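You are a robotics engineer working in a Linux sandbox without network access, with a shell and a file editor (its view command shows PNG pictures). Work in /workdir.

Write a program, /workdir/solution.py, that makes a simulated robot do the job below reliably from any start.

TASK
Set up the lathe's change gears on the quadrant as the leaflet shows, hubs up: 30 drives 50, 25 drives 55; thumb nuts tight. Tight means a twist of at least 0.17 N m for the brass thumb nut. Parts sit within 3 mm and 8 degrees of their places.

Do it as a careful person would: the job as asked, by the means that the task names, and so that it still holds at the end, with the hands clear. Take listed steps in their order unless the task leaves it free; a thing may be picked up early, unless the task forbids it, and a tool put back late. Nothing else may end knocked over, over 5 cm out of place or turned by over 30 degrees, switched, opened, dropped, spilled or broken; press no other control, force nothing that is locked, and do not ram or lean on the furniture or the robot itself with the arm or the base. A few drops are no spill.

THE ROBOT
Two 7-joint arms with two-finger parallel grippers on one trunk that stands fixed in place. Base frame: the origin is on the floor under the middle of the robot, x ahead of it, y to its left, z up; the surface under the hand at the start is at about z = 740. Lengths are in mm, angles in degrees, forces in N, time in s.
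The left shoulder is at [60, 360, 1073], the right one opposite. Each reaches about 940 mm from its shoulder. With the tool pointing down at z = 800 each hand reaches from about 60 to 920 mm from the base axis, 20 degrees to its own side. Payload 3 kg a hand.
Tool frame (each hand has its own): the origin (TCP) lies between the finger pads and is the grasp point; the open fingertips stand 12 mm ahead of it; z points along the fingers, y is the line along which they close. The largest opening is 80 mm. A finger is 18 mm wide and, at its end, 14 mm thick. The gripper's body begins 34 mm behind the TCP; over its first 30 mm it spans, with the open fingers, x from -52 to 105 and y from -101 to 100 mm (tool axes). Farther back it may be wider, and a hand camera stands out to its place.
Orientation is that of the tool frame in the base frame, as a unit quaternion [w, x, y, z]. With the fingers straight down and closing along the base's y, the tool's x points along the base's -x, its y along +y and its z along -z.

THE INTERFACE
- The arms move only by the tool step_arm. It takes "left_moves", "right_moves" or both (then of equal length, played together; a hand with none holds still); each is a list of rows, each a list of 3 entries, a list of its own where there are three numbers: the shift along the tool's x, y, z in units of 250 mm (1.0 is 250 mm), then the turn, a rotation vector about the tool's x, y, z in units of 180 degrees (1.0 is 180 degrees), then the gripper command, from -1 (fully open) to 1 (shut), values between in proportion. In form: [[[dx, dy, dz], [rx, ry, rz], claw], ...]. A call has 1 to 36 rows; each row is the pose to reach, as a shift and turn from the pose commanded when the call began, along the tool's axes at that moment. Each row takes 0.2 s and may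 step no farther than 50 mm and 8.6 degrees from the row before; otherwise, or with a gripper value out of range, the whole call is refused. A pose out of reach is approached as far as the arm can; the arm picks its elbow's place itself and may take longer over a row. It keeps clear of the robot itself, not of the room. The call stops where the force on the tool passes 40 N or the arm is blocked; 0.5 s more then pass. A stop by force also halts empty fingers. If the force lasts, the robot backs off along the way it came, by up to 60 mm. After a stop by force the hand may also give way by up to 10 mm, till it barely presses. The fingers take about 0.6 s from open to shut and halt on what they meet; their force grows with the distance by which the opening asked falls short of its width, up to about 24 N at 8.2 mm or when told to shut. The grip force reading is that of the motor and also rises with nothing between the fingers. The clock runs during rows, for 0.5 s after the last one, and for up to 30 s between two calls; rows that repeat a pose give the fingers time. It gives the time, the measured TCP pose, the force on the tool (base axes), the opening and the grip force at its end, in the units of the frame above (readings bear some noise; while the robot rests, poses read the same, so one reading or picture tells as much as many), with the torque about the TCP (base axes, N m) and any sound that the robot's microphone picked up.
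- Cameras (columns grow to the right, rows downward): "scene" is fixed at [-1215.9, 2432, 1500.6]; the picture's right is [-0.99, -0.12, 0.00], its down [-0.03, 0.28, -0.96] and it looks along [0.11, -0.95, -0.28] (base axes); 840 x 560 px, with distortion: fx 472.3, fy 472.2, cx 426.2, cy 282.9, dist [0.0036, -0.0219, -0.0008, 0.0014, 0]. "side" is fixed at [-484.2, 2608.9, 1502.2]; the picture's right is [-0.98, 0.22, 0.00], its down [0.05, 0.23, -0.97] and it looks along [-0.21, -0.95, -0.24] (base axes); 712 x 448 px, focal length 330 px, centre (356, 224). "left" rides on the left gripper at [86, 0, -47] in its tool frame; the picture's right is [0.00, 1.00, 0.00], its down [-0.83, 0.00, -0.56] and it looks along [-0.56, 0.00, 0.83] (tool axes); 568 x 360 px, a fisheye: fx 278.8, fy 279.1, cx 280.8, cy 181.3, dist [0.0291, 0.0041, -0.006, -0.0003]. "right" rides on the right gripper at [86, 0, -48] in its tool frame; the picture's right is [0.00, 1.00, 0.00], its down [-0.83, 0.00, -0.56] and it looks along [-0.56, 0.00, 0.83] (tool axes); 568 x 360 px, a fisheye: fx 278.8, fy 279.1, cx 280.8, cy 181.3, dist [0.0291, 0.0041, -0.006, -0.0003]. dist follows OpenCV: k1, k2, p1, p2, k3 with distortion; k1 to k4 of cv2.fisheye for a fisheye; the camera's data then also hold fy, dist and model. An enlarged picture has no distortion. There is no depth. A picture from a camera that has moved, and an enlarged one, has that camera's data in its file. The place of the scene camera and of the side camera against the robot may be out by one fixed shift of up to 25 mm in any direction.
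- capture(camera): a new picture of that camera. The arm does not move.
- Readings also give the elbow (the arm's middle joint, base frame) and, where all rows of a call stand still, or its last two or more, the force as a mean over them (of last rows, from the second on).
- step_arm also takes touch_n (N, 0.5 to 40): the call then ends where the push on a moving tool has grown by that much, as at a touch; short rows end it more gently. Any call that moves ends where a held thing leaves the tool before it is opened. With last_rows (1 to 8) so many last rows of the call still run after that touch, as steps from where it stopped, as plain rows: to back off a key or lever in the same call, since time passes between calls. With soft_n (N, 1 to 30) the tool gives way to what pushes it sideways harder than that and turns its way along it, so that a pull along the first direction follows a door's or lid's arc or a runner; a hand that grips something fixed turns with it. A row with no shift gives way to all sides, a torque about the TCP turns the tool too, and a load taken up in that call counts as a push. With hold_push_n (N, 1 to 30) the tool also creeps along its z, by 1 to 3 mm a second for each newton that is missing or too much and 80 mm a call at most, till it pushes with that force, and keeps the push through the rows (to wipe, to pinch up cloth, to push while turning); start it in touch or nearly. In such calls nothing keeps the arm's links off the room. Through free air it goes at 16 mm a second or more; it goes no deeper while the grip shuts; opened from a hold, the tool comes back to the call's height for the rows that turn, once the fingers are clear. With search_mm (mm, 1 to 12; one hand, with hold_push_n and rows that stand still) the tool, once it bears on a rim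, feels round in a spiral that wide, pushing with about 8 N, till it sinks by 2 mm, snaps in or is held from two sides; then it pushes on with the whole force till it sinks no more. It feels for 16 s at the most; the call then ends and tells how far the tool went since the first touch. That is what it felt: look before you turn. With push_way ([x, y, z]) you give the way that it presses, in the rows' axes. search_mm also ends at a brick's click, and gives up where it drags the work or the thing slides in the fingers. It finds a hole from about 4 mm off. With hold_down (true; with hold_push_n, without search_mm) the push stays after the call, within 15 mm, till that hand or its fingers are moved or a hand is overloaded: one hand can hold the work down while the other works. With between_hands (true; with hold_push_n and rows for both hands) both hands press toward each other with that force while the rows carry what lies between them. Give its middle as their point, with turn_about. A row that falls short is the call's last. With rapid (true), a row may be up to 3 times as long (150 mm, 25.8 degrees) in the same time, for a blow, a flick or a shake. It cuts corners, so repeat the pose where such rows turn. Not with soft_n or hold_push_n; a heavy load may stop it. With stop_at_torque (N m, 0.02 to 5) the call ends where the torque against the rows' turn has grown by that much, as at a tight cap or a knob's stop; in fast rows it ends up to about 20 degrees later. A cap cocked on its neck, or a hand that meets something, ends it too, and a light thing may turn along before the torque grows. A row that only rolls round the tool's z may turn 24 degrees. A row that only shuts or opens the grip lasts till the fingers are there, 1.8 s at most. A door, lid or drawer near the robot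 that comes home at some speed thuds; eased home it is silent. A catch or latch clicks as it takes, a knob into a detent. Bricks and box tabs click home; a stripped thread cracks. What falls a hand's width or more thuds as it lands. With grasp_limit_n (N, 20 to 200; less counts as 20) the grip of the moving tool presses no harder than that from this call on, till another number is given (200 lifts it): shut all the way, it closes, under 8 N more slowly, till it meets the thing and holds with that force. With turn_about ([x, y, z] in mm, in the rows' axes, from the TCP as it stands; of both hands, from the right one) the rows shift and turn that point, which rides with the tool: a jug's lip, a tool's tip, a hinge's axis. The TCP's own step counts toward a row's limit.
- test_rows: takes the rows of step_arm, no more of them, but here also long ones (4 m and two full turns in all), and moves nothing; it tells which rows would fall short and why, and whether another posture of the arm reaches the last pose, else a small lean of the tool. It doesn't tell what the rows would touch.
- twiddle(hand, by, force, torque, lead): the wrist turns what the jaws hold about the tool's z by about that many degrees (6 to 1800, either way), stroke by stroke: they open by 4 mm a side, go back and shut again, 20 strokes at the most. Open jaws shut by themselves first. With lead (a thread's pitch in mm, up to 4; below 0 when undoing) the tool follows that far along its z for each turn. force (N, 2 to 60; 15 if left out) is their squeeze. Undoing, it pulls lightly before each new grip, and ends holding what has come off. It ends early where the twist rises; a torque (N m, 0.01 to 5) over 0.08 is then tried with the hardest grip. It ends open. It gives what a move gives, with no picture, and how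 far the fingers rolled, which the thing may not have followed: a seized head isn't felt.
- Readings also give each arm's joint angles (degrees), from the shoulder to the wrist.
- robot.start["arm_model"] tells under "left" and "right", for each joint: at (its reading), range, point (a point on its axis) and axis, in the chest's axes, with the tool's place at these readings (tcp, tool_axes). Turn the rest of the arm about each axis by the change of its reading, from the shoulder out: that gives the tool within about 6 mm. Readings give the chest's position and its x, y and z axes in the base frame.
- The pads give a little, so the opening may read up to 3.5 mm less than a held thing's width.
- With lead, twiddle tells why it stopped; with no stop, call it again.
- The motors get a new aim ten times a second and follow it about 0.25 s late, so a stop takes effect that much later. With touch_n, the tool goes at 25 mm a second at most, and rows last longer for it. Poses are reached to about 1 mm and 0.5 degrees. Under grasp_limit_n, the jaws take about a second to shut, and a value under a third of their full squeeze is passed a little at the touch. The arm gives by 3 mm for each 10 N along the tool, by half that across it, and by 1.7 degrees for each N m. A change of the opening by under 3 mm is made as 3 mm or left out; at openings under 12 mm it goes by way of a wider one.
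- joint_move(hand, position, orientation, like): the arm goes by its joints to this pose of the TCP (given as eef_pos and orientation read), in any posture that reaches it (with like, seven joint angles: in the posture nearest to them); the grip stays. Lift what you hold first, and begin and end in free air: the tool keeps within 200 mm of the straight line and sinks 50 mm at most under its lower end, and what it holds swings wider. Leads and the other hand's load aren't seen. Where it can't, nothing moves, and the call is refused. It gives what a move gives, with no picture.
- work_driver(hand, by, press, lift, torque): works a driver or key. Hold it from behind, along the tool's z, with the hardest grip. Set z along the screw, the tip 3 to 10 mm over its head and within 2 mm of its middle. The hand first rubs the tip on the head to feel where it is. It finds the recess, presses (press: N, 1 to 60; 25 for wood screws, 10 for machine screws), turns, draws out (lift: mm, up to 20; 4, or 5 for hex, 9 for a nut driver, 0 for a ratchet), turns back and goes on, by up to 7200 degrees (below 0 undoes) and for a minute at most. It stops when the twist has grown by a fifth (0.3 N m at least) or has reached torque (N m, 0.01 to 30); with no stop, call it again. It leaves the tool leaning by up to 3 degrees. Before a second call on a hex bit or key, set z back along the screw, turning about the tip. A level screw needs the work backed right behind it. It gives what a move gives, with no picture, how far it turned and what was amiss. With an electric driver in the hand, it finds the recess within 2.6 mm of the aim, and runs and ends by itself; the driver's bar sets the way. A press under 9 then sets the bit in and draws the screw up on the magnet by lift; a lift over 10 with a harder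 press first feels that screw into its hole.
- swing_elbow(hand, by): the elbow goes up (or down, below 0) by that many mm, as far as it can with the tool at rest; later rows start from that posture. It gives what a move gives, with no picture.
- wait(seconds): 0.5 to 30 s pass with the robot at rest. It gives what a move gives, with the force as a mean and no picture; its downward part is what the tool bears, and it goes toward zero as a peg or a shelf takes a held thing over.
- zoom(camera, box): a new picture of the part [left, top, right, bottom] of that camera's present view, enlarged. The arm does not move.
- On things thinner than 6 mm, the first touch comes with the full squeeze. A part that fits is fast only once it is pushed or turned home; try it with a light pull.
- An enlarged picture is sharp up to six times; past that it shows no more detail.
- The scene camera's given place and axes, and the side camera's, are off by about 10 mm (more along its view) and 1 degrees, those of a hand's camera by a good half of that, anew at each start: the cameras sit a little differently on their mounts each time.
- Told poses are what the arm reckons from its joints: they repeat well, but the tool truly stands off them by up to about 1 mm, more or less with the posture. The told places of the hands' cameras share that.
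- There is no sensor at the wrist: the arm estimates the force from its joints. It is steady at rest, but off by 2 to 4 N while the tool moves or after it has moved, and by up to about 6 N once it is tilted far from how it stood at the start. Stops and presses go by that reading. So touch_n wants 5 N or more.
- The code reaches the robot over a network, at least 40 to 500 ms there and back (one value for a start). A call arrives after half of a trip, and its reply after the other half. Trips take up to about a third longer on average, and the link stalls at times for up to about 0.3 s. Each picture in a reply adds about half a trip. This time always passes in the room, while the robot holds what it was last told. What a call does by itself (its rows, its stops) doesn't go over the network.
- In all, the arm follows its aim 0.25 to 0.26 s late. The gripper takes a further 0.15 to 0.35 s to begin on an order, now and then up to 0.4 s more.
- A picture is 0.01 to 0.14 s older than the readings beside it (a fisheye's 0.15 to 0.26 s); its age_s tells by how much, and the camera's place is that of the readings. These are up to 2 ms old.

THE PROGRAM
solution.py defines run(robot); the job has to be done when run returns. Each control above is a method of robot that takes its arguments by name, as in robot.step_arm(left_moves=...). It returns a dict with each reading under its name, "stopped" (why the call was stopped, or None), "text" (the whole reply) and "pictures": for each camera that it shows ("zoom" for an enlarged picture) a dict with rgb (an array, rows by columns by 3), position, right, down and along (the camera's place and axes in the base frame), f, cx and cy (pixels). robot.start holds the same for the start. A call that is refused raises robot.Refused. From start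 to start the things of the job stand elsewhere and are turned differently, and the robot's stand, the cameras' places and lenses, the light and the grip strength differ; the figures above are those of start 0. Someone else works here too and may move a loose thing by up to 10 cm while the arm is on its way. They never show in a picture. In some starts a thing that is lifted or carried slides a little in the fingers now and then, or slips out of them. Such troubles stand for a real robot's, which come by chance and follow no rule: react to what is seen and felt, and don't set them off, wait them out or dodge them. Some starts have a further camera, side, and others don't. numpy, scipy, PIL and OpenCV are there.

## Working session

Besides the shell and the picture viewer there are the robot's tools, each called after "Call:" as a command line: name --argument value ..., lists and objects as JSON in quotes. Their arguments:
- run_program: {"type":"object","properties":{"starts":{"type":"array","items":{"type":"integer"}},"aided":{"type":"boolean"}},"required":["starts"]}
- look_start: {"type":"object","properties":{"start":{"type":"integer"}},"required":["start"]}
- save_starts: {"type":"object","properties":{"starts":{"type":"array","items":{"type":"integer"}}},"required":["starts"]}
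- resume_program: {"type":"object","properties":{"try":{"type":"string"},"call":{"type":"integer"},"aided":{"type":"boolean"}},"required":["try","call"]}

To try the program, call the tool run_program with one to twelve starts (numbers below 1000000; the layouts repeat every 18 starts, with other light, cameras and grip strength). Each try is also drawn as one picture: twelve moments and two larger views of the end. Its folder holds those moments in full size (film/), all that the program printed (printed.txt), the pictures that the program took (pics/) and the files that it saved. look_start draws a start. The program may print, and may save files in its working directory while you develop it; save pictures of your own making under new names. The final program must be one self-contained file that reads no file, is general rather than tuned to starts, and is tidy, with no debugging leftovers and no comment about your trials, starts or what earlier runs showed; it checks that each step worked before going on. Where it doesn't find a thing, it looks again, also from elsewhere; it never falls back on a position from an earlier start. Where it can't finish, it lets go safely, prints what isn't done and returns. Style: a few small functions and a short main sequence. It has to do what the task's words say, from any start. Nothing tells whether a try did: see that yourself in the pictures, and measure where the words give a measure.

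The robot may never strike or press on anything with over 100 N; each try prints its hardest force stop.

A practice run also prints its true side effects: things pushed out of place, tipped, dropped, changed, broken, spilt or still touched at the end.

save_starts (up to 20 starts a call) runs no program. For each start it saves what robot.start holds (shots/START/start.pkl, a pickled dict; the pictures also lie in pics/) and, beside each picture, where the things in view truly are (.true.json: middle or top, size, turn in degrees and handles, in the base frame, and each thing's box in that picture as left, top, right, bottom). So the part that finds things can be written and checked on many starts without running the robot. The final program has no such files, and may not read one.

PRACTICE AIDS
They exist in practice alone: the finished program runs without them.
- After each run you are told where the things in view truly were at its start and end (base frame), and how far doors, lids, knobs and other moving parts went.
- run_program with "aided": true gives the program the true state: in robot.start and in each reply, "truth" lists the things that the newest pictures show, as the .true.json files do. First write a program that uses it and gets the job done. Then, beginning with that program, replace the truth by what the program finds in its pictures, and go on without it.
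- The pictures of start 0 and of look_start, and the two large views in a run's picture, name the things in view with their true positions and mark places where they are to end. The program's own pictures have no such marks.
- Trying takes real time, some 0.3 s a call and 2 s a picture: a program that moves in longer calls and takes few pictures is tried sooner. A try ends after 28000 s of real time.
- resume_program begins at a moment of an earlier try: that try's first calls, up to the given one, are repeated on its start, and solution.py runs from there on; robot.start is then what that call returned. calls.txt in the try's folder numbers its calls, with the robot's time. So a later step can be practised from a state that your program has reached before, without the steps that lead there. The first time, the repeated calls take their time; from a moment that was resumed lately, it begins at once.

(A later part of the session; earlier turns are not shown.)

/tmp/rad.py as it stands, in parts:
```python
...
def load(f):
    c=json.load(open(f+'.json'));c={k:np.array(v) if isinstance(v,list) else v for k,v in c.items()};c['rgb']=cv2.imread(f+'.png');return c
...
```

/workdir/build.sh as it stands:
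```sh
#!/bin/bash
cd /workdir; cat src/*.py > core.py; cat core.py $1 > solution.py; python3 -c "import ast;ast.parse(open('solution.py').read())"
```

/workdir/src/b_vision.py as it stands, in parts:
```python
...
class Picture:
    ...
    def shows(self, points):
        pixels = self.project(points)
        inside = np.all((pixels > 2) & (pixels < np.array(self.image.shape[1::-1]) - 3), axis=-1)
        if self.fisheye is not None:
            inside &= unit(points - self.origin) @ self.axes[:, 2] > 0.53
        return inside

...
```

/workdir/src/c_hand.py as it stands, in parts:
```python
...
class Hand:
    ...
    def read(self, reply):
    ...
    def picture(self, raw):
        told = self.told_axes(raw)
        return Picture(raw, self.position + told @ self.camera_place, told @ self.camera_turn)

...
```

```bash
cd /workdir && cat src/a_head.py src/b_vision.py src/c_hand.py; cat /tmp/t.py; cat explore_base.py
```

```text
"""Sets up a lathe's change gears on the quadrant, in the order of the leaflet.

Lengths are in mm and angles in degrees, in the robot's base frame unless said otherwise.
"""
from dataclasses import dataclass, field, replace

import cv2
import numpy as np
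from scipy.optimize import least_squares
from scipy.spatial.transform import Rotation

UP = np.array([0.0, 0.0, 1.0])
BENCH_Z = 740.0


@dataclass(frozen=True)
class Kind:
    """A ring-shaped part; for a gear, radius and wall describe its hub."""
    name: str
    radius: float
    bevel: float
    bore: float
    bore_bevel: float
    wall: float
    height: float
    teeth: int = 0

    @property
    def outer(self):
        return MODULE * (self.teeth / 2 + 1) if self.teeth else self.radius


MODULE = 1.25
GEARS = {n: Kind(f"{n} tooth gear", 11.5, 0.4, 6.2, 1.0, 9.0, 17.0, n) for n in (25, 30, 40, 50, 55)}
SPACER = Kind("spacer", 11.0, 0.4, 6.2, 1.0, 17.0, 17.0)
WASHER = Kind("washer", 12.0, 0.4, 4.3, 0.5, 4.0, 4.0)
NUT = Kind("thumb nut", 11.9, 0.5, 4.2, 0.7, 12.0, 12.0)
NUT_LEAD = 1.25
NUT_TORQUE = 0.25

# The quadrant, measured from the middle of its plate's face; x points away from the labels.
STUDS = {"spindle": (-7.0, 45.45), "middle": (14.2, 0.0), "leadscrew": (-7.0, -45.45)}
PLATE = (55.0, 100.0)
LABELS = [(-44.7, 57.0), (-44.7, -57.0)]
LABEL = (5.5, 28.0)
PLATE_THICKNESS = 14.2
COLLAR_Z, COLLAR_RADIUS = 17.2, 9.75
STUD_Z, STUD_FACE = 67.4, 3.12
BOARD_THICKNESS = 9.0

STEPS = [(GEARS[30], "spindle"), (SPACER, "leadscrew"), (GEARS[50], "middle"),
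         (SPACER, "spindle"), (GEARS[25], "middle"), (GEARS[55], "leadscrew")]
STEPS += [(kind, stud) for kind in (WASHER, NUT) for stud in STUDS]
MESHES_WITH = {GEARS[50]: (GEARS[30], "spindle"), GEARS[55]: (GEARS[25], "middle")}


class Setback(Exception):
    """A step went wrong and may be tried again."""


# ---------------------------------------------------------------- geometry

def unit(v):
    return v / np.linalg.norm(v, axis=-1, keepdims=True)


def turn(vector):
    return Rotation.from_rotvec(vector, degrees=True).as_matrix()


def angle_between(a, b):
    return np.degrees(np.arccos(np.clip(unit(a) @ unit(b), -1, 1)))


def across(axis):
    """Two unit vectors square to the axis; for an upright axis, the base's x and y."""
    first = unit(np.cross([0, 1, 0] if abs(axis[1]) < 0.9 else [1, 0, 0], axis))
    return first, np.cross(axis, first)


def spokes(axis, count):
    first, second = across(axis)
    angles = np.arange(count)[:, None] * 2 * np.pi / count
    return np.cos(angles) * first + np.sin(angles) * second


def attitude(yaw, pitch=0.0):
    """Tool axes with the fingers down; a positive pitch raises the camera's side."""
    return turn([0, 0, yaw]) @ np.diag([-1.0, 1.0, -1.0]) @ turn([0, pitch, 0])


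# ---------------------------------------------------------------- pictures and edges

class Picture:
    """A picture that is read at points in space, whatever its lens."""

    def __init__(self, raw, origin, axes):
        self.image = raw["rgb"].astype(np.float32)
        self.origin, self.axes = origin, axes
        self.focal = np.array([raw["f"], raw.get("fy", raw["f"])])
        self.centre = np.array([raw["cx"], raw["cy"]])
        self.fisheye = raw["dist"] if raw.get("model") == "fisheye" else None

    def project(self, points):
        local = (points - self.origin) @ self.axes
        if self.fisheye is None:
            return self.centre + self.focal * local[..., :2] / np.maximum(local[..., 2:], 1e-3)
        side = np.linalg.norm(local[..., :2], axis=-1, keepdims=True) + 1e-9
        theta = np.arctan2(side, local[..., 2:])
        bent = theta * (1 + sum(k * theta ** (2 * i + 2) for i, k in enumerate(self.fisheye)))
        return self.centre + self.focal * local[..., :2] * bent / side

    def shows(self, points):
        pixels = self.project(points)
        inside = np.all((pixels > 2) & (pixels < np.array(self.image.shape[1::-1]) - 3), axis=-1)
        if self.fisheye is not None:
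            inside &= unit(points - self.origin) @ self.axes[:, 2] > 0.53
        return inside

    def grain(self, point):
        """The size of a pixel at that point."""
        local = (point - self.origin) @ self.axes
        return (local[2] if self.fisheye is None else np.linalg.norm(local)) / self.focal[0]

    def colours(self, grid, blur=0.7):
        pixels = self.project(grid).astype(np.float32)
        image = cv2.GaussianBlur(self.image, (0, 0), blur)
        return cv2.remap(image, pixels[..., 0], pixels[..., 1], cv2.INTER_CUBIC,
                         borderMode=cv2.BORDER_REPLICATE).clip(0, 255)


def sweep(picture, centre, outlines, reach, cell):
    """Slides outlines (points, tangents) across the line of sight; yields each one's best score and shift."""
    sight = unit(centre - picture.origin)
    plane = np.array(across(sight))
    depth = np.linalg.norm(centre - picture.origin)

    def flat(points):
        rays = points - picture.origin
        return (rays * depth / (rays @ sight)[:, None]) @ plane.T

    size = int(max(np.abs(flat(points)).max() for points, _ in outlines) / cell) + 2
    margin = int(reach / cell)
    steps = np.arange(-size - margin, size + margin + 1) * cell
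    grid = centre + steps[None, :, None] * plane[0] + steps[:, None, None] * plane[1]
    patch = np.sqrt(picture.colours(grid, max(0.7, 0.6 * cell / picture.grain(centre))) + 10)
    dx, dy = cv2.Sobel(patch, -1, 1, 0), cv2.Sobel(patch, -1, 0, 1)
    xx, yy, xy = (dx * dx).sum(-1), (dy * dy).sum(-1), (dx * dy).sum(-1)
    shown = picture.shows(grid)
    weight = shown / (xx + yy + 4 * np.median(xx + yy) + 0.3)
    edge_field = cv2.GaussianBlur(np.dstack([(yy - xx) * weight, -2 * xy * weight]).astype(np.float32), (0, 0), 0.8)
    for points, tangents in outlines:
        at = flat(points)
        way = unit(flat(points + 0.01 * tangents) - at)
        cells = np.rint(at / cell).astype(int) + size
        template = np.zeros((2 * size + 1, 2 * size + 1, 2), np.float32)
        np.add.at(template, (cells[:, 1], cells[:, 0]),
                  np.stack([way[:, 0] ** 2 - way[:, 1] ** 2, 2 * way[:, 0] * way[:, 1]], -1))
        _, score, _, best = cv2.minMaxLoc(cv2.matchTemplate(edge_field, template, cv2.TM_CCORR))
        yield score / len(points), (np.array(best) - margin) * cell @ plane


def find_edges(picture, points, tangents, reach):
    """The edge beside each outline point, as the normal of its plane through the camera, and whether there is one."""
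    grain = picture.grain(points.mean(0))
    normals = unit(np.cross(points - picture.origin, tangents))
    count = int(max(reach / grain, 1.5) * 3) + 1
    offsets = np.arange(-count, count + 1) * grain / 3
    line = points[:, None] + offsets[None, :, None] * normals[:, None]
    strip = np.concatenate([line + k * grain * tangents[:, None] for k in (-2, -1, 0, 1, 2)])
    profile = np.sqrt(picture.colours(strip) + 10).reshape(5, *line.shape).mean(0)
    slope = np.linalg.norm(np.gradient(profile, axis=1), axis=-1) * 3
    inner = slope[:, 1:-1]
    peaks = np.where((inner >= slope[:, :-2]) & (inner > slope[:, 2:]), inner, 0)
    best = (np.sqrt(peaks) * np.exp(-(offsets[1:-1] / offsets[-1]) ** 2)).argmax(1)
    rows = np.arange(len(points))
    found = (peaks[rows, best] > 0.12) & picture.shows(points)
    return unit(np.cross(line[rows, best + 1] - picture.origin, tangents)), found


def fit_outline(picture, outline, slack, reaches):
    """Finds the parameters of outline(parameters) that lay it on the picture's edges.

    They start at zero and are held loosely to within their slack. Also gives the share
    of the outline that lies on edges, and the planes of those edges.
    """
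    values = np.zeros(len(slack))
    grain = picture.grain(outline(values)[0].mean(0))
    for reach in reaches:
        normals, found = find_edges(picture, *outline(values), reach)
        scale = max(reach / 4, grain / 2)

        def misfit(trial):
            gaps = ((outline(trial)[0] - picture.origin) * normals).sum(1)[found] / scale
            return np.r_[np.sign(gaps) * np.sqrt(np.log1p(gaps ** 2)), trial / slack]

        values = least_squares(misfit, values, x_scale=slack, max_nfev=12).x
    gaps = ((outline(values)[0] - picture.origin) * normals).sum(1)
    return values, np.mean(found & (np.abs(gaps) < max(0.12, 0.8 * grain))), normals * found[:, None]


# ---------------------------------------------------------------- the quadrant

@dataclass
class Quadrant:
    centre: np.ndarray
    yaw: float

    def place(self, local):
        return self.centre + np.asarray(local, float) @ turn([0, 0, self.yaw]).T

    def stud(self, name, height=STUD_Z):
        return self.place([*STUDS[name], height])

    def moved(self, change):
        return Quadrant(self.centre + change[:3], self.yaw + change[3])

    def outline(self, bare):
        """The labels' borders and the studs' ends; the collars too while the studs are bare."""
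        points, tangents = [], []
        for middle in LABELS:
            for along, count in ((0, 6), (1, 20)):
                for side in (-1, 1):
                    edge = np.full((count, 2), float(side))
                    edge[:, along] = np.linspace(-0.85, 0.85, count)
                    points.append(np.c_[middle + edge * LABEL, np.zeros(count)])
                    tangents.append(np.tile(np.eye(3)[along], (count, 1)))
        rings = [(STUD_FACE, STUD_Z, 12), (COLLAR_RADIUS, COLLAR_Z, 24)] if bare else []
        for radius, height, count in rings:
            for stud in STUDS.values():
                points.append([*stud, height] + radius * spokes(UP, count))
                tangents.append(np.cross(UP, spokes(UP, count)))
        return self.place(np.vstack(points)), np.vstack(tangents) @ turn([0, 0, self.yaw]).T


def fit_quadrant(picture, guess, reach, yaws=(0,), bare=True):
    """The quadrant near the guess, the share of its outline that was seen, and the edges' planes."""
    sight = unit(guess.centre - picture.origin)
    depths = np.arange(-reach // 10, reach // 10 + 1) * 5 if reach > 10 and len(yaws) == 1 else (0,)
    trials = [guess.moved(np.r_[depth * sight, yaw]) for yaw in yaws for depth in depths]
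    scores = sweep(picture, guess.centre, [q.outline(bare) for q in trials], reach, 1.0)
    (_, shift), best = max(zip(scores, trials), key=lambda pair: pair[0][0])
    start = best.moved(np.r_[shift, 0])

    def outline(change):
        points, tangents = start.moved(change[:4]).outline(bare)
        return start.centre + (points - start.centre) @ turn([*change[4:], 0]).T, tangents

    change, share, normals = fit_outline(picture, outline, np.array([5, 5, 8, 2, 1, 1]), (2.5, 2, 1.5, 1, 0.7, 0.5))
    return start.moved(change[:4]), share, normals


def ground_grid(centre, half, height, cell):
    x, y = (np.arange(-h, h + cell / 2, cell) + c for c, h in zip(centre, half))
    return np.stack([*np.meshgrid(x, y, indexing="ij"), np.full((len(x), len(y)), height)], -1)


def blue_spots(picture, count=3):
    """The bluest places on the bench: where the quadrant's painted arm may be."""
    grid = ground_grid((650, 0), (350, 600), BENCH_Z + 35, 3)
    red, green, blue = np.log(picture.colours(grid, 1.0) + 10).transpose(2, 0, 1)
    shown = picture.shows(grid)
    tint = blue - 0.6 * green - 0.4 * red
    tint = cv2.GaussianBlur(np.where(shown, tint - np.median(tint[shown]), 0), (0, 0), 4)
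    tint -= cv2.GaussianBlur(tint, (0, 0), 20)
    for _ in range(count):
        spot = grid[np.unravel_index(tint.argmax(), tint.shape)]
        yield spot
        tint[np.linalg.norm(grid - spot, axis=-1) < 90] = -1


# ---------------------------------------------------------------- the hands

TIP = 12.4
CAMERA = np.array([86.0, 0.0, -47.3])


class Hand:
    """One arm with its gripper and camera, and the quadrant as this arm reckons it."""

    def __init__(self, robot, name):
        self.robot, self.name = robot, name
        self.side = 1 if name == "left" else -1
        self.shoulder = np.add(robot.start["chest position"], robot.start["arm_model"][name]["point"][0])
        self.read(robot.start)
        self.opening = self.width
        self.lens = robot.start["pictures"][name]
        self.camera_axes = self.axes.T @ self.told_axes(self.lens)
        self.camera_place = CAMERA @ self.camera_axes
        self.camera_turn = np.eye(3)
        self.quadrant = None

    @staticmethod
    def told_axes(raw):
        return np.stack([raw["right"], raw["down"], raw["along"]], 1)

    def read(self, reply):
        w, x, y, z = reply[self.name + "_orientation"]
        self.axes = Rotation.from_quat([x, y, z, w]).as_matrix()
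        self.position = np.array(reply[self.name + "_eef_pos"])
        self.force = np.array(reply[self.name + "_ft_force"])
        self.width = reply[self.name + "_gripper_width"]
        self.yaw = np.degrees(np.arctan2(-self.axes[0, 1], self.axes[1, 1]))
        self.pitch = np.degrees(np.arctan2(self.axes[2, 0], -self.axes[2, 2]))
        return reply

    def play(self, poses, **options):
        """Runs through the poses and tells whether it was stopped on the way."""
        rows = [[list((position - self.position) @ self.axes / 250),
                 list(Rotation.from_matrix(self.axes.T @ axes).as_rotvec() / np.pi),
                 1 - self.opening / 40] for position, axes in poses]
        stopped = self.read(self.robot.step_arm(**{self.name + "_moves": rows}, **options))["stopped"]
        if stopped and "left the tool" in stopped:
            raise Setback("the part slipped out of the fingers")
        return bool(stopped)

    def move(self, position, yaw=None, pitch=None, speed=200):
        """Goes smoothly through free air."""
        start = np.r_[self.position, self.yaw, self.pitch]
        goal = np.r_[position, self.yaw if yaw is None else yaw, self.pitch if pitch is None else pitch]
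        way = goal - start
        count = int(1.5 * max(np.linalg.norm(way[:3]) / (0.2 * speed), np.linalg.norm(way[3:]) / 8)) + 1
        if count > 34:
            self.move((start + way / 2)[:3], *(start + way / 2)[3:], speed)
            return self.move(goal[:3], *goal[3:], speed)
        times = np.r_[np.arange(1, count + 1) / count, 1]
        path = start + (times ** 2 * (3 - 2 * times))[:, None] * way
        if self.play([(pose[:3], attitude(*pose[3:])) for pose in path]):
            raise Setback(f"the {self.name} hand met something on its way")
        if np.linalg.norm(self.position - goal[:3]) > 6:
            raise Setback(f"the {self.name} hand fell short of its aim")

    def reaches(self, position, yaw=0.0, pitch=0.0, spare=8.0):
        """Whether the wrist is within the arm's length, and its roll within its range."""
        tool = attitude(yaw, pitch)[:, 2]
        flange = position - 207 * tool - self.shoulder
        wrist = flange - 88 * unit(flange - (flange @ tool) * tool)
        roll = self.side * (yaw - np.degrees(np.arctan2(flange[1], flange[0])))
        return 300 < np.linalg.norm(wrist) < 719 - spare and -180 < roll < 95

    def picture(self, raw):
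        told = self.told_axes(raw)
        return Picture(raw, self.position + told @ self.camera_place, told @ self.camera_turn)

    def look(self):
        return self.picture(self.robot.capture(camera=self.name)["pictures"][self.name])

    def expected_view(self):
        """The camera as it stands now, without taking a picture."""
        told = self.axes @ self.camera_axes
        return Picture(self.lens, self.position + told @ self.camera_place, told @ self.camera_turn)

    def zoom(self, point, radius):
        """An enlarged picture of the ball of that radius about the point."""
        view = self.expected_view()
        size = np.array(view.image.shape[1::-1])
        rim = view.project(point + radius * spokes(unit(point - view.origin), 12))
        low, high = rim.min(0), rim.max(0)
        grow = np.maximum(0, 45 - (high - low) / 2)
        low, high = np.clip(low - grow, 0, size - 30), np.clip(high + grow, 30, size)
        box = [int(v) for v in (*low, *high)]
        return self.picture(self.robot.zoom(camera=self.name, box=box)["pictures"]["zoom"])

    def aim_camera(self, point, distance, yaw=0.0, pitch=0.0, slant=30.0):
        """The tool's position from which the camera sees the point at that slant from straight down."""
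        ray = turn([0, 0, yaw]) @ turn([0, -slant, 0]) @ -UP
        return point - distance * ray - attitude(yaw, pitch) @ CAMERA


def locate_quadrant(hand):
    """Looks over the bench, from more places if need be, till the quadrant is seen."""
    for place in [(520, 150, 1030), (600, 280, 1000), (560, 0, 1000), (400, 200, 1000)]:
        hand.move(np.array(place) * [1, hand.side, 1], 0, 0)
        for spot in blue_spots(hand.look()):
            guess = Quadrant(spot - 12 * UP, 0.0)
            picture = hand.zoom(guess.centre, 140)
            guess, _, _ = fit_quadrant(picture, guess, 40, range(-180, 180, 3))
            guess, share, _ = fit_quadrant(picture, guess, 20)
            if share > 0.55:
                return guess
    raise Setback("the quadrant is not to be seen")


def calibrate(hand, guess):
    """Finds the camera's true mount and the quadrant's place from views of it all round."""
    toward = np.degrees(np.arctan2(*(guess.centre - hand.shoulder)[1::-1]))
    views = []
    for swing, pitch, slant in [(0, 0, 25), (-55, 0, 25), (-25, -22, 45), (20, 18, 12), (55, 0, 25), (0, -10, 35)]:
        yaw = toward + swing
        place = hand.aim_camera(guess.centre, 215, yaw, pitch, slant)
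        while not hand.reaches(place, yaw, pitch, 20):
            place -= 5 * unit((place - hand.shoulder) * [1, 1, 0])
        hand.move(place, yaw, pitch)
        picture = hand.zoom(guess.centre + 10 * UP, 105)
        seen, share, normals = fit_quadrant(picture, guess, 30)
        if share > 0.5:
            views.append((hand.position, picture.axes @ hand.camera_turn.T, normals @ picture.axes, seen))
    if len(views) < 4:
        raise Setback(f"the {hand.name} camera saw too little of the quadrant")

    def misfit(values):
        points = guess.moved(values[6:]).outline(True)[0]
        gaps = [((points - tool - told @ values[:3]) @ told @ turn(values[3:6]) * normals).sum(1)
                for tool, told, normals, _ in views]
        return np.concatenate(gaps)

    values = least_squares(misfit, np.r_[hand.camera_place, np.zeros(7)]).x
    values = least_squares(misfit, values, loss="cauchy", f_scale=0.2).x
    hand.camera_place, hand.camera_turn = values[:3], turn(values[3:6])
    hand.quadrant = guess.moved(values[6:])
    return views, misfit(values)


import sys,pickle,json,glob,time
sys.path.insert(0,'/workdir')
from core import *
np.set_printoptions(suppress=True,precision=1,linewidth=200)
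for s in range(18):
    d=pickle.load(open(f'shots/{s}/start.pkl','rb'))
    tr=[t for f in glob.glob(f'shots/{s}/pics/*.true.json') for t in json.load(open(f))['things'] if t['name']=='gear quadrant'][0]['centre']
    out=[]
    for h in('left','right'):
        class R: start=d
        H=Hand(R,h);p=H.picture(d['pictures'][h]);t=time.time()
        sp=list(blue_spots(p)); g=Quadrant(sp[0]-12*UP,0.)
        g,sh,_=fit_quadrant(p,g,40,range(-180,180,3));g,sh,_=fit_quadrant(p,g,20)
        out.append(f'{(sp[0]-tr)[:2]} {g.centre-[*tr[:2],763.2]} {g.yaw:.1f} {sh:.2f} {time.time()-t:.1f}s')
    print(s,*out,sep=' | ')
import numpy as np, cv2, pickle
from scipy.spatial.transform import Rotation as Rot
np.set_printoptions(suppress=True,precision=2,linewidth=200)
def R_of(q): return Rot.from_quat([q[1],q[2],q[3],q[0]]).as_matrix()
DOWN=np.diag([-1.,1,-1])
def tilt(a): return DOWN@Rot.from_euler('y',a,degrees=True).as_matrix()
def yawed(a,t=0): return Rot.from_euler('z',a,degrees=True).as_matrix()@tilt(t)
class Arm:
    def __init__(s,robot,h):
        s.r=robot;s.h=h;s.note(robot.start);s.g=1-s.o[h+'_gripper_width']/40
    def note(s,o):
        s.o=o;s.p=np.array(o[s.h+'_eef_pos']);s.R=R_of(o[s.h+'_orientation']);s.f=np.array(o[s.h+'_ft_force']);s.w=o[s.h+'_gripper_width'];return o
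    def go(s,p,R=None,step=40,hold=1,say=True,**k):
        R=s.R if R is None else R
        d=s.R.T@(np.array(p)-s.p); rv=Rot.from_matrix(s.R.T@R).as_rotvec(degrees=True)
        n=int(max(1,np.ceil(np.linalg.norm(d)/step),np.ceil(np.linalg.norm(rv)/8)))
        rows=[[list(d*i/n/250),list(rv*i/n/180),s.g] for i in range(1,n+1)]
        rows+=rows[-1:]*hold
        o=s.note(s.r.step_arm(**{s.h+'_moves':rows},**k))
        if say: print(s.h,np.round(p,1),'->',s.p,'rot err',Rot.from_matrix(s.R@R.T).as_rotvec(degrees=True),'F',s.f,'w',s.w,o[s.h+'_grasp_force'],(o['stopped'] or '')[:75],[l for l in o['text'].split('\n') if 'reach' in l or 'sound' in l or 'heard' in l])
        return o
    def by(s,d,**k): return s.go(s.p+d,**k)
    def grip(s,w,**k):
        s.g=1-w/40; return s.go(s.p,hold=3,**k)
    def look(s): 
        s.c=s.r.capture(camera=s.h)['pictures'][s.h]; return s.c
    def zoom(s,u,v,half):
        u=np.clip(u,half,568-half);v=np.clip(v,half,360-half)
        return s.r.zoom(camera=s.h,box=[int(u-half),int(v-half),int(u+half),int(v+half)])['pictures']['zoom']
```

View /workdir/start0/pics/000_left.png

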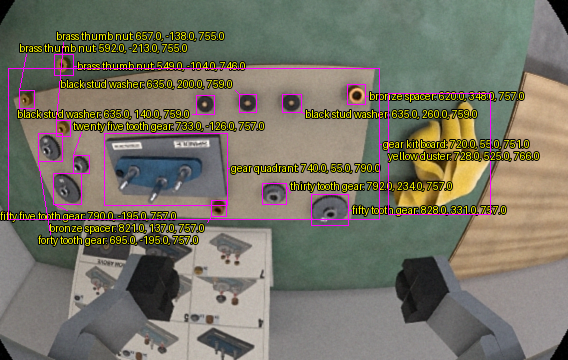

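```bash
cd /workdir && ls shots/3 shots/3/pics my runs && python3 -c "
import json,glob
for f in sorted(glob.glob('shots/3/pics/*.true.json')):
    d=json.load(open(f)); print(f,d.keys())
    for t in d['things']: print('  ',{k:v for k,v in t.items()})
" | cut -c1-330 | head -50
```

```text
my:
c.png
f.png
leaflet.png
parts.png
starts0.png
starts1.png
starts2.png

runs:
002_start0
003_start0
004_start0
005_start0
006_start0
007_start0
008_start0
009_start0
010_start0
011_start1
011_start2
011_start3
011_start4

shots/3:
pics
start.pkl

shots/3/pics:
000_left.json
000_left.png
000_left.true.json
000_right.json
000_right.png
000_right.true.json
000_scene.json
000_scene.png
000_scene.true.json
000_side.json
000_side.png
000_side.true.json
shots/3/pics/000_left.true.json dict_keys(['time_s', 'things'])
   {'name': 'twenty five tooth gear', 'centre': [776.0, -124.0, 757.0], 'size': [34.0, 34.0, 17.0], 'yaw': -70.0, 'tilt': 0, 'foot_top_z': [749.0, 766.0], 'box': [82, 180, 98, 197]}
   {'name': 'thirty tooth gear', 'centre': [529.0, 204.0, 756.0], 'size': [40.0, 40.0, 17.0], 'yaw': -91.0, 'tilt': 25, 'foot_top_z': [739.0, 772.0], 'box': [225, 24, 257, 55]}
   {'name': 'fifty tooth gear', 'centre': [734.0, 274.0, 757.0], 'size': [65.0, 65.0, 17.0], 'yaw': 143.0, 'tilt': 0, 'foot_top_z': [749.0, 766.0], 'box': [271, 150, 311, 186]}
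   {'name': 'fifty five tooth gear', 'centre': [740.0, -195.0, 757.0], 'size': [71.0, 71.0, 17.0], 'yaw': -90.0, 'tilt': 0, 'foot_top_z': [749.0, 766.0], 'box': [45, 156, 74, 189]}
   {'name': 'bronze spacer', 'centre': [689.0, 198.0, 757.0], 'size': [22.0, 22.0, 17.0], 'yaw': -36.0, 'tilt': 0, 'foot_top_z': [749.0, 766.0], 'box': [234, 136, 250, 155]}
   {'name': 'bronze spacer', 'centre': [629.0, 345.0, 757.0], 'size': [22.0, 22.0, 17.0], 'yaw': -117.0, 'tilt': 0, 'foot_top_z': [749.0, 766.0], 'box': [333, 99, 351, 119]}
   {'name': 'black stud washer', 'centre': [585.0, 260.0, 759.0], 'size': [24.0, 24.0, 4.0], 'yaw': -90.0, 'tilt': 0, 'foot_top_z': [757.0, 761.0], 'box': [273, 69, 292, 87]}
   {'name': 'black stud washer', 'centre': [585.0, 200.0, 759.0], 'size': [24.0, 24.0, 4.0], 'yaw': -90.0, 'tilt': 0, 'foot_top_z': [757.0, 761.0], 'box': [230, 70, 248, 88]}
   {'name': 'black stud washer', 'centre': [585.0, 140.0, 759.0], 'size': [24.0, 24.0, 4.0], 'yaw': -90.0, 'tilt': 0, 'foot_top_z': [757.0, 761.0], 'box': [187, 72, 205, 90]}
   {'name': 'brass thumb nut', 'centre': [470.0, 45.0, 746.0], 'size': [24.0, 24.0, 12.0], 'yaw': -22.0, 'tilt': 0, 'foot_top_z': [740.0, 752.0], 'box': [117, -2, 141, 20]}
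   {'name': 'brass thumb nut', 'centre': [557.0, -131.0, 755.0], 'size': [24.0, 24.0, 12.0], 'yaw': 19.0, 'tilt': 0, 'foot_top_z': [749.0, 761.0], 'box': [42, 73, 59, 93]}
   {'name': 'brass thumb nut', 'centre': [525.0, 110.0, 751.0], 'size': [24.0, 24.0, 12.0], 'yaw': -50.0, 'tilt': 27, 'foot_top_z': [738.0, 764.0], 'box': [163, 30, 185, 51]}
   {'name': 'forty tooth gear', 'centre': [645.0, -195.0, 757.0], 'size': [52.0, 52.0, 17.0], 'yaw': -90.0, 'tilt': 0, 'foot_top_z': [749.0, 766.0], 'box': [31, 116, 55, 147]}
   {'name': 'gear quadrant', 'centre': [690.0, 55.0, 790.0], 'size': [200.0, 110.0, 82.0], 'yaw': -90.0, 'tilt': 0, 'foot_top_z': [749.0, 830.0], 'box': [95, 111, 221, 183]}
   {'name': 'gear kit board', 'centre': [670.0, 55.0, 751.0], 'size': [640.0, 270.0, 22.0], 'yaw': -90.0, 'tilt': 0, 'foot_top_z': [740.0, 762.0], 'box': [-1, 44, 373, 201]}
   {'name': 'yellow duster', 'centre': [678.0, 525.0, 766.0], 'corners': [[568.0, 539.0, 744.0], [636.0, 443.0, 762.0], [760.0, 476.0, 743.0], [703.0, 613.0, 756.0]], 'top_z': 818.0, 'own_corners': [[653.0, 480.0, 741.0], [568.0, 539.0, 744.0], [713.0, 518.0, 810.0], [729.0, 438.0, 747.0]], 'lies_open': 0.19, 'box': [382, 68, 48
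shots/3/pics/000_right.true.json dict_keys(['time_s', 'things'])
   {'name': 'twenty five tooth gear', 'centre': [776.0, -124.0, 757.0], 'size': [34.0, 34.0, 17.0], 'yaw': -70.0, 'tilt': 0, 'foot_top_z': [749.0, 766.0], 'box': [322, 261, 339, 277]}
   {'name': 'thirty tooth gear', 'centre': [529.0, 204.0, 756.0], 'size': [40.0, 40.0, 17.0], 'yaw': -91.0, 'tilt': 25, 'foot_top_z': [739.0, 772.0], 'box': [508, 149, 526, 173]}
   {'name': 'fifty tooth gear', 'centre': [734.0, 274.0, 757.0], 'size': [65.0, 65.0, 17.0], 'yaw': 143.0, 'tilt': 0, 'foot_top_z': [749.0, 766.0], 'box': [487, 227, 512, 252]}
   {'name': 'fifty five tooth gear', 'centre': [740.0, -195.0, 757.0], 'size': [71.0, 71.0, 17.0], 'yaw': -90.0, 'tilt': 0, 'foot_top_z': [749.0, 766.0], 'box': [276, 241, 314, 270]}
   {'name': 'bronze spacer', 'centre': [689.0, 198.0, 757.0], 'size': [22.0, 22.0, 17.0], 'yaw': -36.0, 'tilt': 0, 'foot_top_z': [749.0, 766.0], 'box': [479, 223, 492, 236]}
   {'name': 'bronze spacer', 'centre': [629.0, 345.0, 757.0], 'size': [22.0, 22.0, 17.0], 'yaw': -117.0, 'tilt': 0, 'foot_top_z': [749.0, 766.0], 'box': [535, 197, 547, 210]}
   {'name': 'black stud washer', 'centre': [585.0, 260.0, 759.0], 'size': [24.0, 24.0, 4.0], 'yaw': -90.0, 'tilt': 0, 'foot_top_z': [757.0, 761.0], 'box': [522, 182, 531, 194]}
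   {'name': 'black stud washer', 'centre': [585.0, 200.0, 759.0], 'size': [24.0, 24.0, 4.0], 'yaw': -90.0, 'tilt': 0, 'foot_top_z': [757.0, 761.0], 'box': [502, 182, 513, 194]}
   {'name': 'black stud washer', 'centre': [585.0, 140.0, 759.0], 'size': [24.0, 24.0, 4.0], 'yaw': -90.0, 'tilt': 0, 'foot_top_z': [757.0, 761.0], 'box': [479, 182, 491, 194]}
   {'name': 'brass thumb nut', 'centre': [470.0, 45.0, 746.0], 'size': [24.0, 24.0, 12.0], 'yaw': -22.0, 'tilt': 0, 'foot_top_z': [740.0, 752.0], 'box': [451, 111, 469, 131]}
   {'name': 'brass thumb nut', 'centre': [557.0, -131.0, 755.0], 'size': [24.0, 24.0, 12.0], 'yaw': 19.0, 'tilt': 0, 'foot_top_z': [749.0, 761.0], 'box': [335, 164, 353, 181]}
   {'name': 'brass thumb nut', 'centre': [525.0, 110.0, 751.0], 'size': [24.0, 24.0, 12.0], 'yaw': -50.0, 'tilt': 27, 'foot_top_z': [738.0, 764.0], 'box': [475, 148, 490, 164]}
   {'name': 'forty tooth gear', 'centre': [645.0, -195.0, 757.0], 'size': [52.0, 52.0, 17.0], 'yaw': -90.0, 'tilt': 0, 'foot_top_z': [749.0, 766.0], 'box': [281, 204, 314, 232]}
   {'name': 'gear quadrant', 'centre': [690.0, 55.0, 790.0], 'size': [200.0, 110.0, 82.0], 'yaw': -90.0, 'tilt': 0, 'foot_top_z': [749.0, 830.0], 'box': [372, 207, 481, 277]}
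   {'name': 'gear kit board', 'centre': [670.0, 55.0, 751.0], 'size': [640.0, 270.0, 22.0], 'yaw': -90.0, 'tilt': 0, 'foot_top_z': [740.0, 762.0], 'box': [251, 154, 563, 275]}
   {'name': 'yellow duster', 'centre': [678.0, 525.0, 766.0], 'corners': [[568.0, 539.0, 744.0], [636.0, 443.0, 762.0], [760.0, 476.0, 743.0], [703.0, 613.0, 756.0]], 'top_z': 818.0, 'own_corners': [[653.0, 480.0, 741.0], [568.0, 539.0, 744.0], [713.0, 518.0, 810.0], [729.0, 438.0, 747.0]], 'lies_open': 0.19, 'box': [539, 177, 5
shots/3/pics/000_scene.true.json dict_keys(['time_s', 'things'])
   {'name': 'twenty five tooth gear', 'centre': [776.0, -124.0, 757.0], 'size': [34.0, 34.0, 17.0], 'yaw': -70.0, 'tilt': 0, 'foot_top_z': [749.0, 766.0]}
   {'name': 'thirty tooth gear', 'centre': [529.0, 204.0, 756.0], 'size': [40.0, 40.0, 17.0], 'yaw': -91.0, 'tilt': 25, 'foot_top_z': [739.0, 772.0], 'box': [130, 256, 138, 262]}
   {'name': 'fifty tooth gear', 'centre': [734.0, 274.0, 757.0], 'size': [65.0, 65.0, 17.0], 'yaw': 143.0, 'tilt': 0, 'foot_top_z': [749.0, 766.0], 'box': [81, 264, 96, 271]}
   {'name': 'fifty five tooth gear', 'centre': [740.0, -195.0, 757.0], 'size': [71.0, 71.0, 17.0], 'yaw': -90.0, 'tilt': 0, 'foot_top_z': [749.0, 766.0], 'box': [121, 224, 134, 231]}
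   {'name': 'bronze spacer', 'centre': [689.0, 198.0, 757.0], 'size': [22.0, 22.0, 17.0], 'yaw': -36.0, 'tilt': 0, 'foot_top_z': [749.0, 766.0]}
   {'name': 'bronze spacer', 'centre': [629.0, 345.0, 757.0], 'size': [22.0, 22.0, 17.0], 'yaw': -117.0, 'tilt': 0, 'foot_top_z': [749.0, 766.0], 'box': [99, 271, 105, 276]}
   {'name': 'black stud washer', 'centre': [585.0, 260.0, 759.0], 'size': [24.0, 24.0, 4.0], 'yaw': -90.0, 'tilt': 0, 'foot_top_z': [757.0, 761.0]}
   {'name': 'black stud washer', 'centre': [585.0, 200.0, 759.0], 'size': [24.0, 24.0, 4.0], 'yaw': -90.0, 'tilt': 0, 'foot_top_z': [757.0, 761.0]}
   {'name': 'black stud washer', 'centre': [585.0, 140.0, 759.0], 'size': [24.0, 24.0, 4.0], 'yaw': -90.0, 'tilt': 0, 'foot_top_z': [757.0, 761.0]}
   {'name': 'brass thumb nut', 'centre': [470.0, 45.0, 746.0], 'size': [24.0, 24.0, 12.0], 'yaw': -22.0, 'tilt': 0, 'foot_top_z': [740.0, 752.0]}
   {'name': 'brass thumb nut', 'centre': [557.0, -131.0, 755.0], 'size': [24.0, 24.0, 12.0], 'yaw': 19.0, 'tilt': 0, 'foot_top_z': [749.0, 761.0]}
   {'name': 'brass thumb nut', 'centre': [525.0, 110.0, 751.0], 'size': [24.0, 24.0, 12.0], 'yaw': -50.0, 'tilt': 27, 'foot_top_z': [738.0, 764.0]}
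   {'name': 'forty tooth gear', 'centre': [645.0, -195.0, 757.0], 'size': [52.0, 52.0, 17.0], 'yaw': -90.0, 'tilt': 0, 'foot_top_z': [749.0, 766.0], 'box': [138, 224, 149, 229]}
   {'name': 'gear quadrant', 'centre': [690.0, 55.0, 790.0], 'size': [200.0, 110.0, 82.0], 'yaw': -90.0, 'tilt': 0, 'foot_top_z': [749.0, 830.0], 'box': [97, 231, 134, 257]}
   {'name': 'gear kit board', 'centre': [670.0, 55.0, 751.0], 'size': [640.0, 270.0, 22.0], 'yaw': -90.0, 'tilt': 0, 'foot_top_z': [740.0, 762.0], 'box': [65, 222, 167, 280]}
```

View /workdir/my/parts.png

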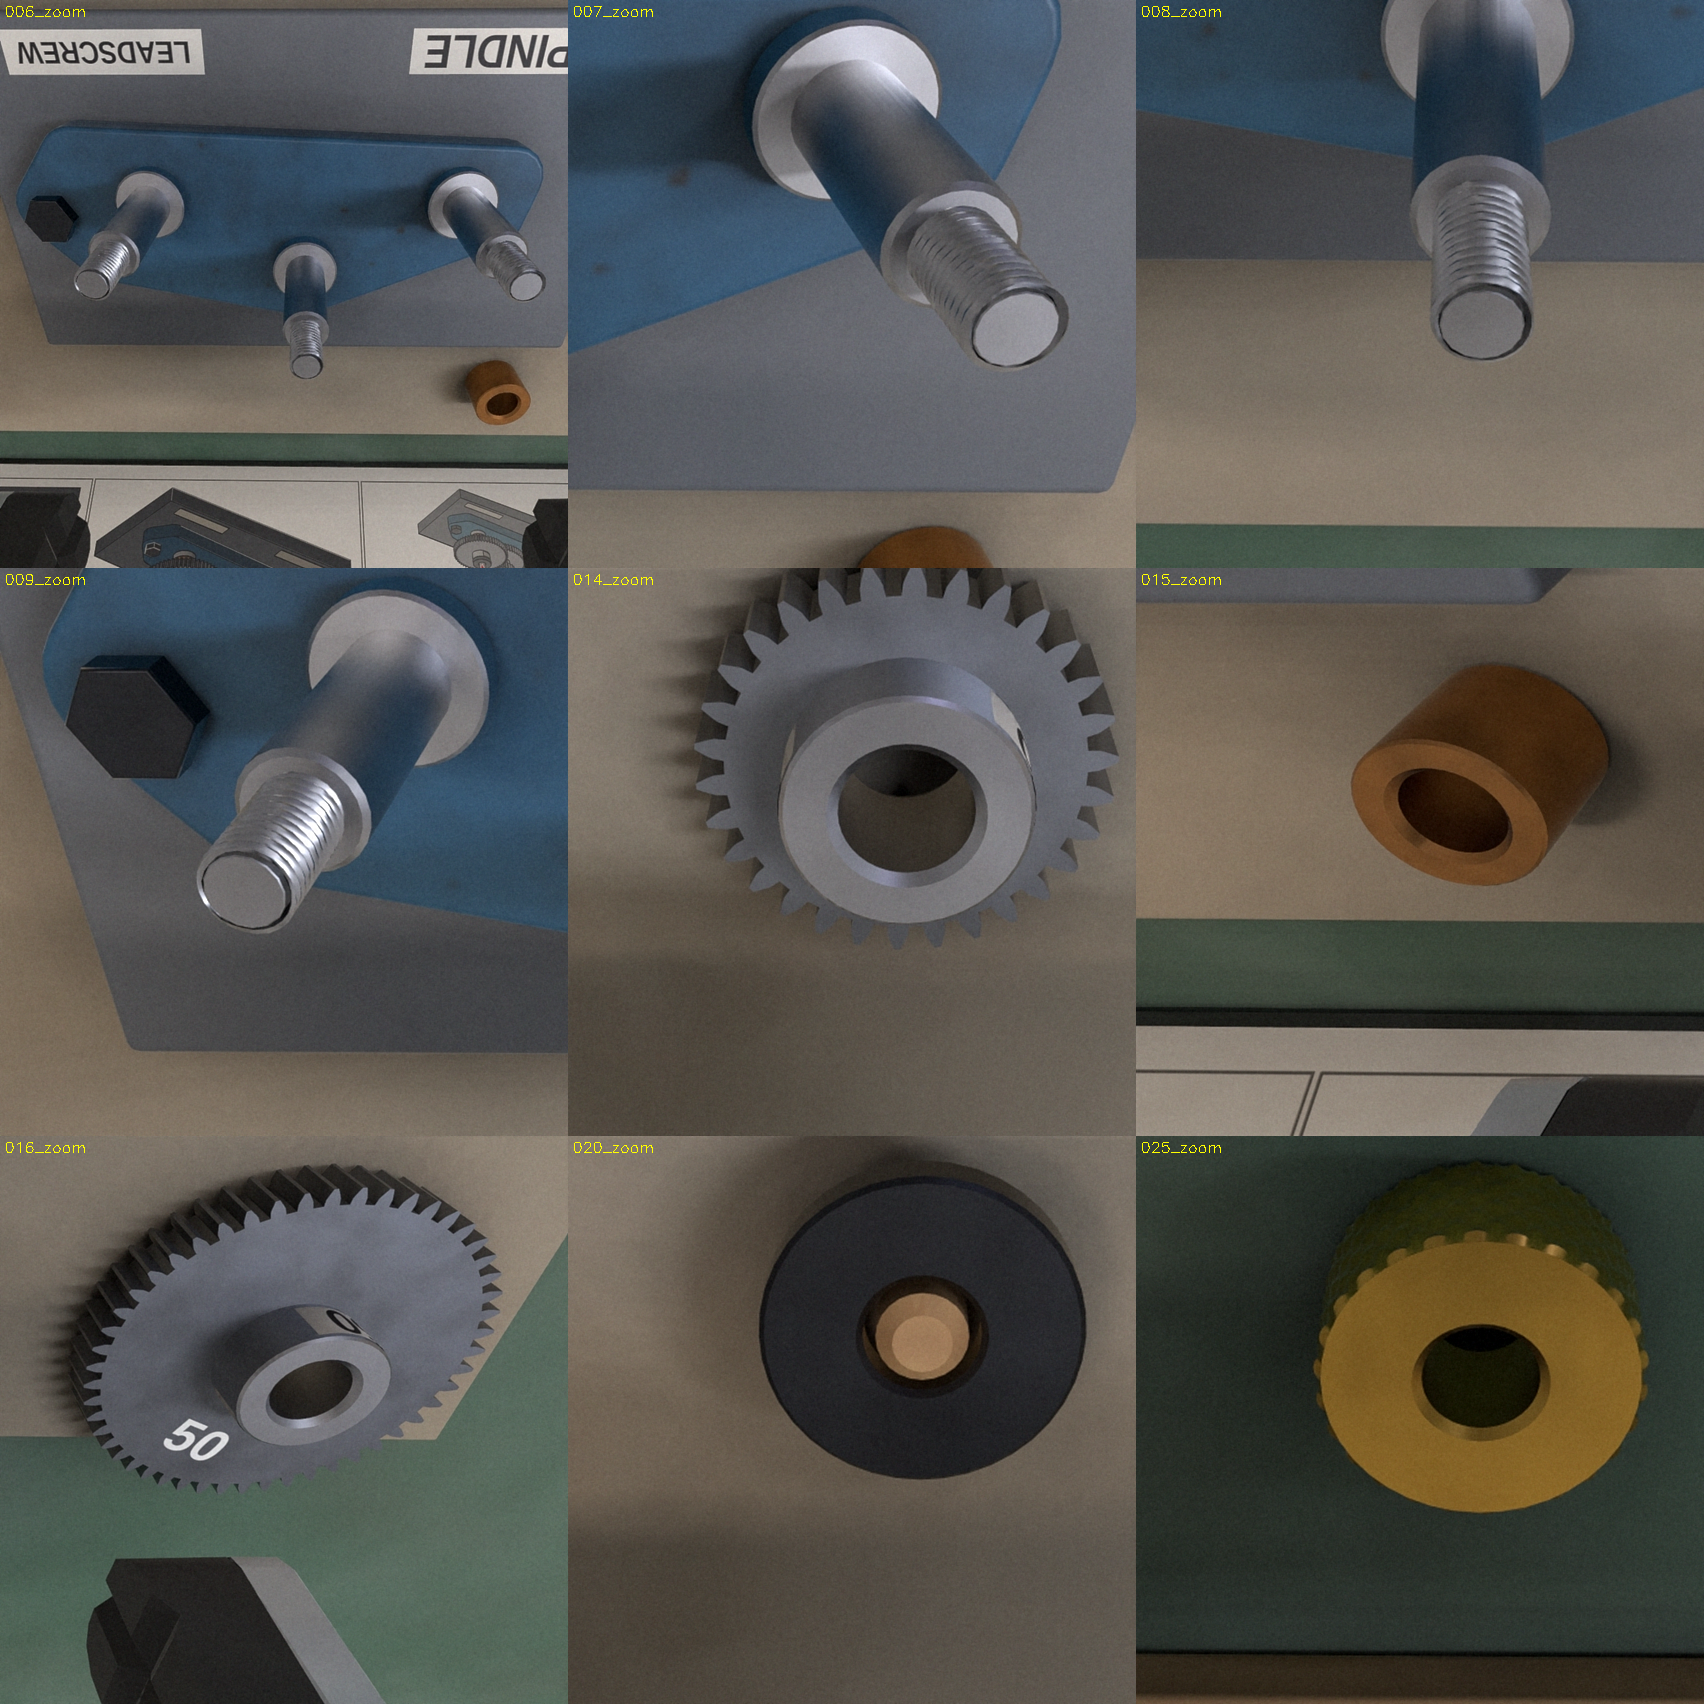

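View /workdir/my/starts0.png

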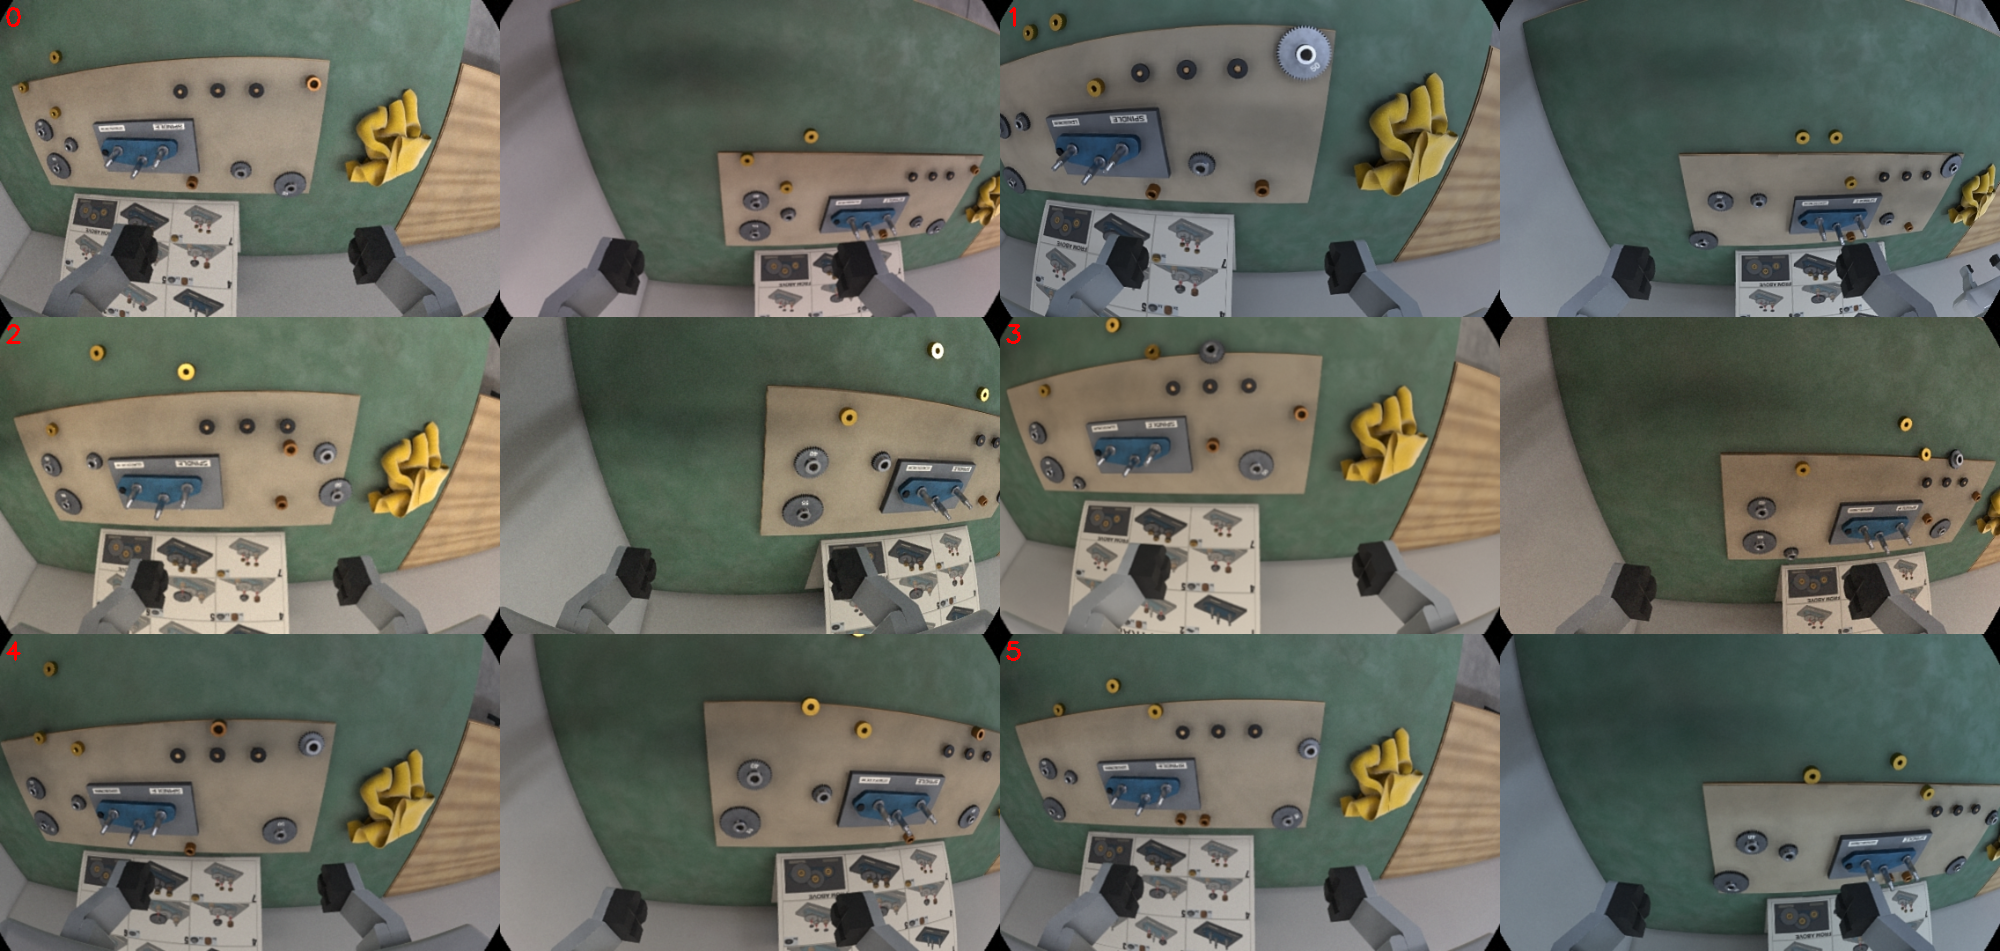

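```bash
cd /workdir && python3 - <<'E'
import re
s=open('src/b_vision.py').read()
a=s.index('    shown = picture.shows(grid)\n    tint = blue')
b=s.index('    for _ in range(count):\n        spot')
s=s[:a]+'''    tint = np.minimum(2.5 * (blue - green), blue - red)
    tint = cv2.GaussianBlur(np.where(picture.shows(grid), tint, -0.5), (0, 0), 4)
'''+s[b:]
open('src/b_vision.py','w').write(s)
E
./build.sh; python3 /tmp/t.py
```

```text
0 | [-17.  -4.] [-7.3  7.  -1. ] -0.0 0.90 2.2s | [-11.   2.] [-9.  -6.6  6.5] -1.7 0.77 2.1s
1 | [ -9. -13.] [ 1.  -3.4 -2.8] -0.4 0.96 1.9s | [-15.   2.] [-1.4 -4.5 -2.5] 0.6 0.83 2.1s
2 | [-2.  5.] [6.9 1.8 0.5] 1.7 0.86 2.2s | [-11.  -1.] [ 2.  -4.8 -5.7] -0.1 0.90 2.1s
3 | [-15.  -4.] [-8.8 10.1 -0.9] 1.3 0.85 2.2s | [-3.  5.] [-3.  -2.7  9.3] 0.9 0.87 2.1s
4 | [-15.   0.] [ 2.  -7.8 -7.4] -0.3 0.93 2.2s | [ 0. 18.] [ 1.8 -2.   9.2] 0.3 0.88 2.1s
5 | [-11. -22.] [-8.1 -4.   4.8] 1.7 0.84 2.2s | [-8.  5.] [-3.3 -1.7  5.9] 0.3 0.76 2.2s
6 | [-3.  2.] [2.2 1.1 6.8] 0.2 0.82 2.0s | [-18.  11.] [-2.1  6.4 -4.5] -0.0 0.75 1.9s
7 | [-12. -13.] [-8.  2.  3.] 0.5 0.85 2.2s | [-9. 14.] [-4.   0.9 -8.5] 0.6 0.98 2.0s
8 | [-12. -10.] [-4.8  2.9 -2. ] 0.0 0.95 2.0s | [-9. 29.] [-3.5  7.5  3.4] 0.1 0.78 2.1s
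9 | [ -6. -19.] [ 4.5 -6.9 -5.1] -0.2 0.92 1.9s | [-6.  8.] [ 0.4 -5.5 -5.7] -0.9 0.88 2.0s
10 | [-14. -13.] [-6.  -0.8  2.8] -0.5 0.85 2.1s | [-14.  17.] [-3.8  7.  -6. ] 0.2 0.95 1.8s
11 | [-9.  8.] [-0.2  3.3  3.3] -0.0 0.81 2.0s | [-15.   5.] [-4.  -0.2 -6.3] 0.6 0.84 2.1s
12 | [ -9. -15.] [-0.6 -3.6 -1.7] 0.0 0.92 2.3s | [-6. 12.] [ 1.1 -1.3  2.5] -0.7 0.79 2.2s
13 | [-15. -19.] [-7.4 -7.8  0. ] 2.4 0.72 2.1s | [-15.  -4.] [ -6.8 -18.  -15.4] -1.8 0.67 1.8s
14 | [-12.   8.] [ 0.7 -1.4 -4.2] -0.5 0.84 1.9s | [-9. 17.] [-8.8  4.2  8.8] 0.0 0.87 1.8s
15 | [ -9. -13.] [ 2.3 -2.1 -6. ] 0.3 0.89 2.1s | [-6. 23.] [-3.5  7.   5. ] 0.5 0.82 2.3s
16 | [-8.  4.] [1.4 2.2 2.1] -0.3 0.88 2.3s | [-5.  4.] [-3.9  0.7  9.2] 0.7 0.81 2.4s
17 | [  0. -16.] [ 5.1 -1.4  0.2] 0.4 0.92 2.2s | [-9. 20.] [-4.1 -0.6  0.3] 0.5 0.94 2.4s
```

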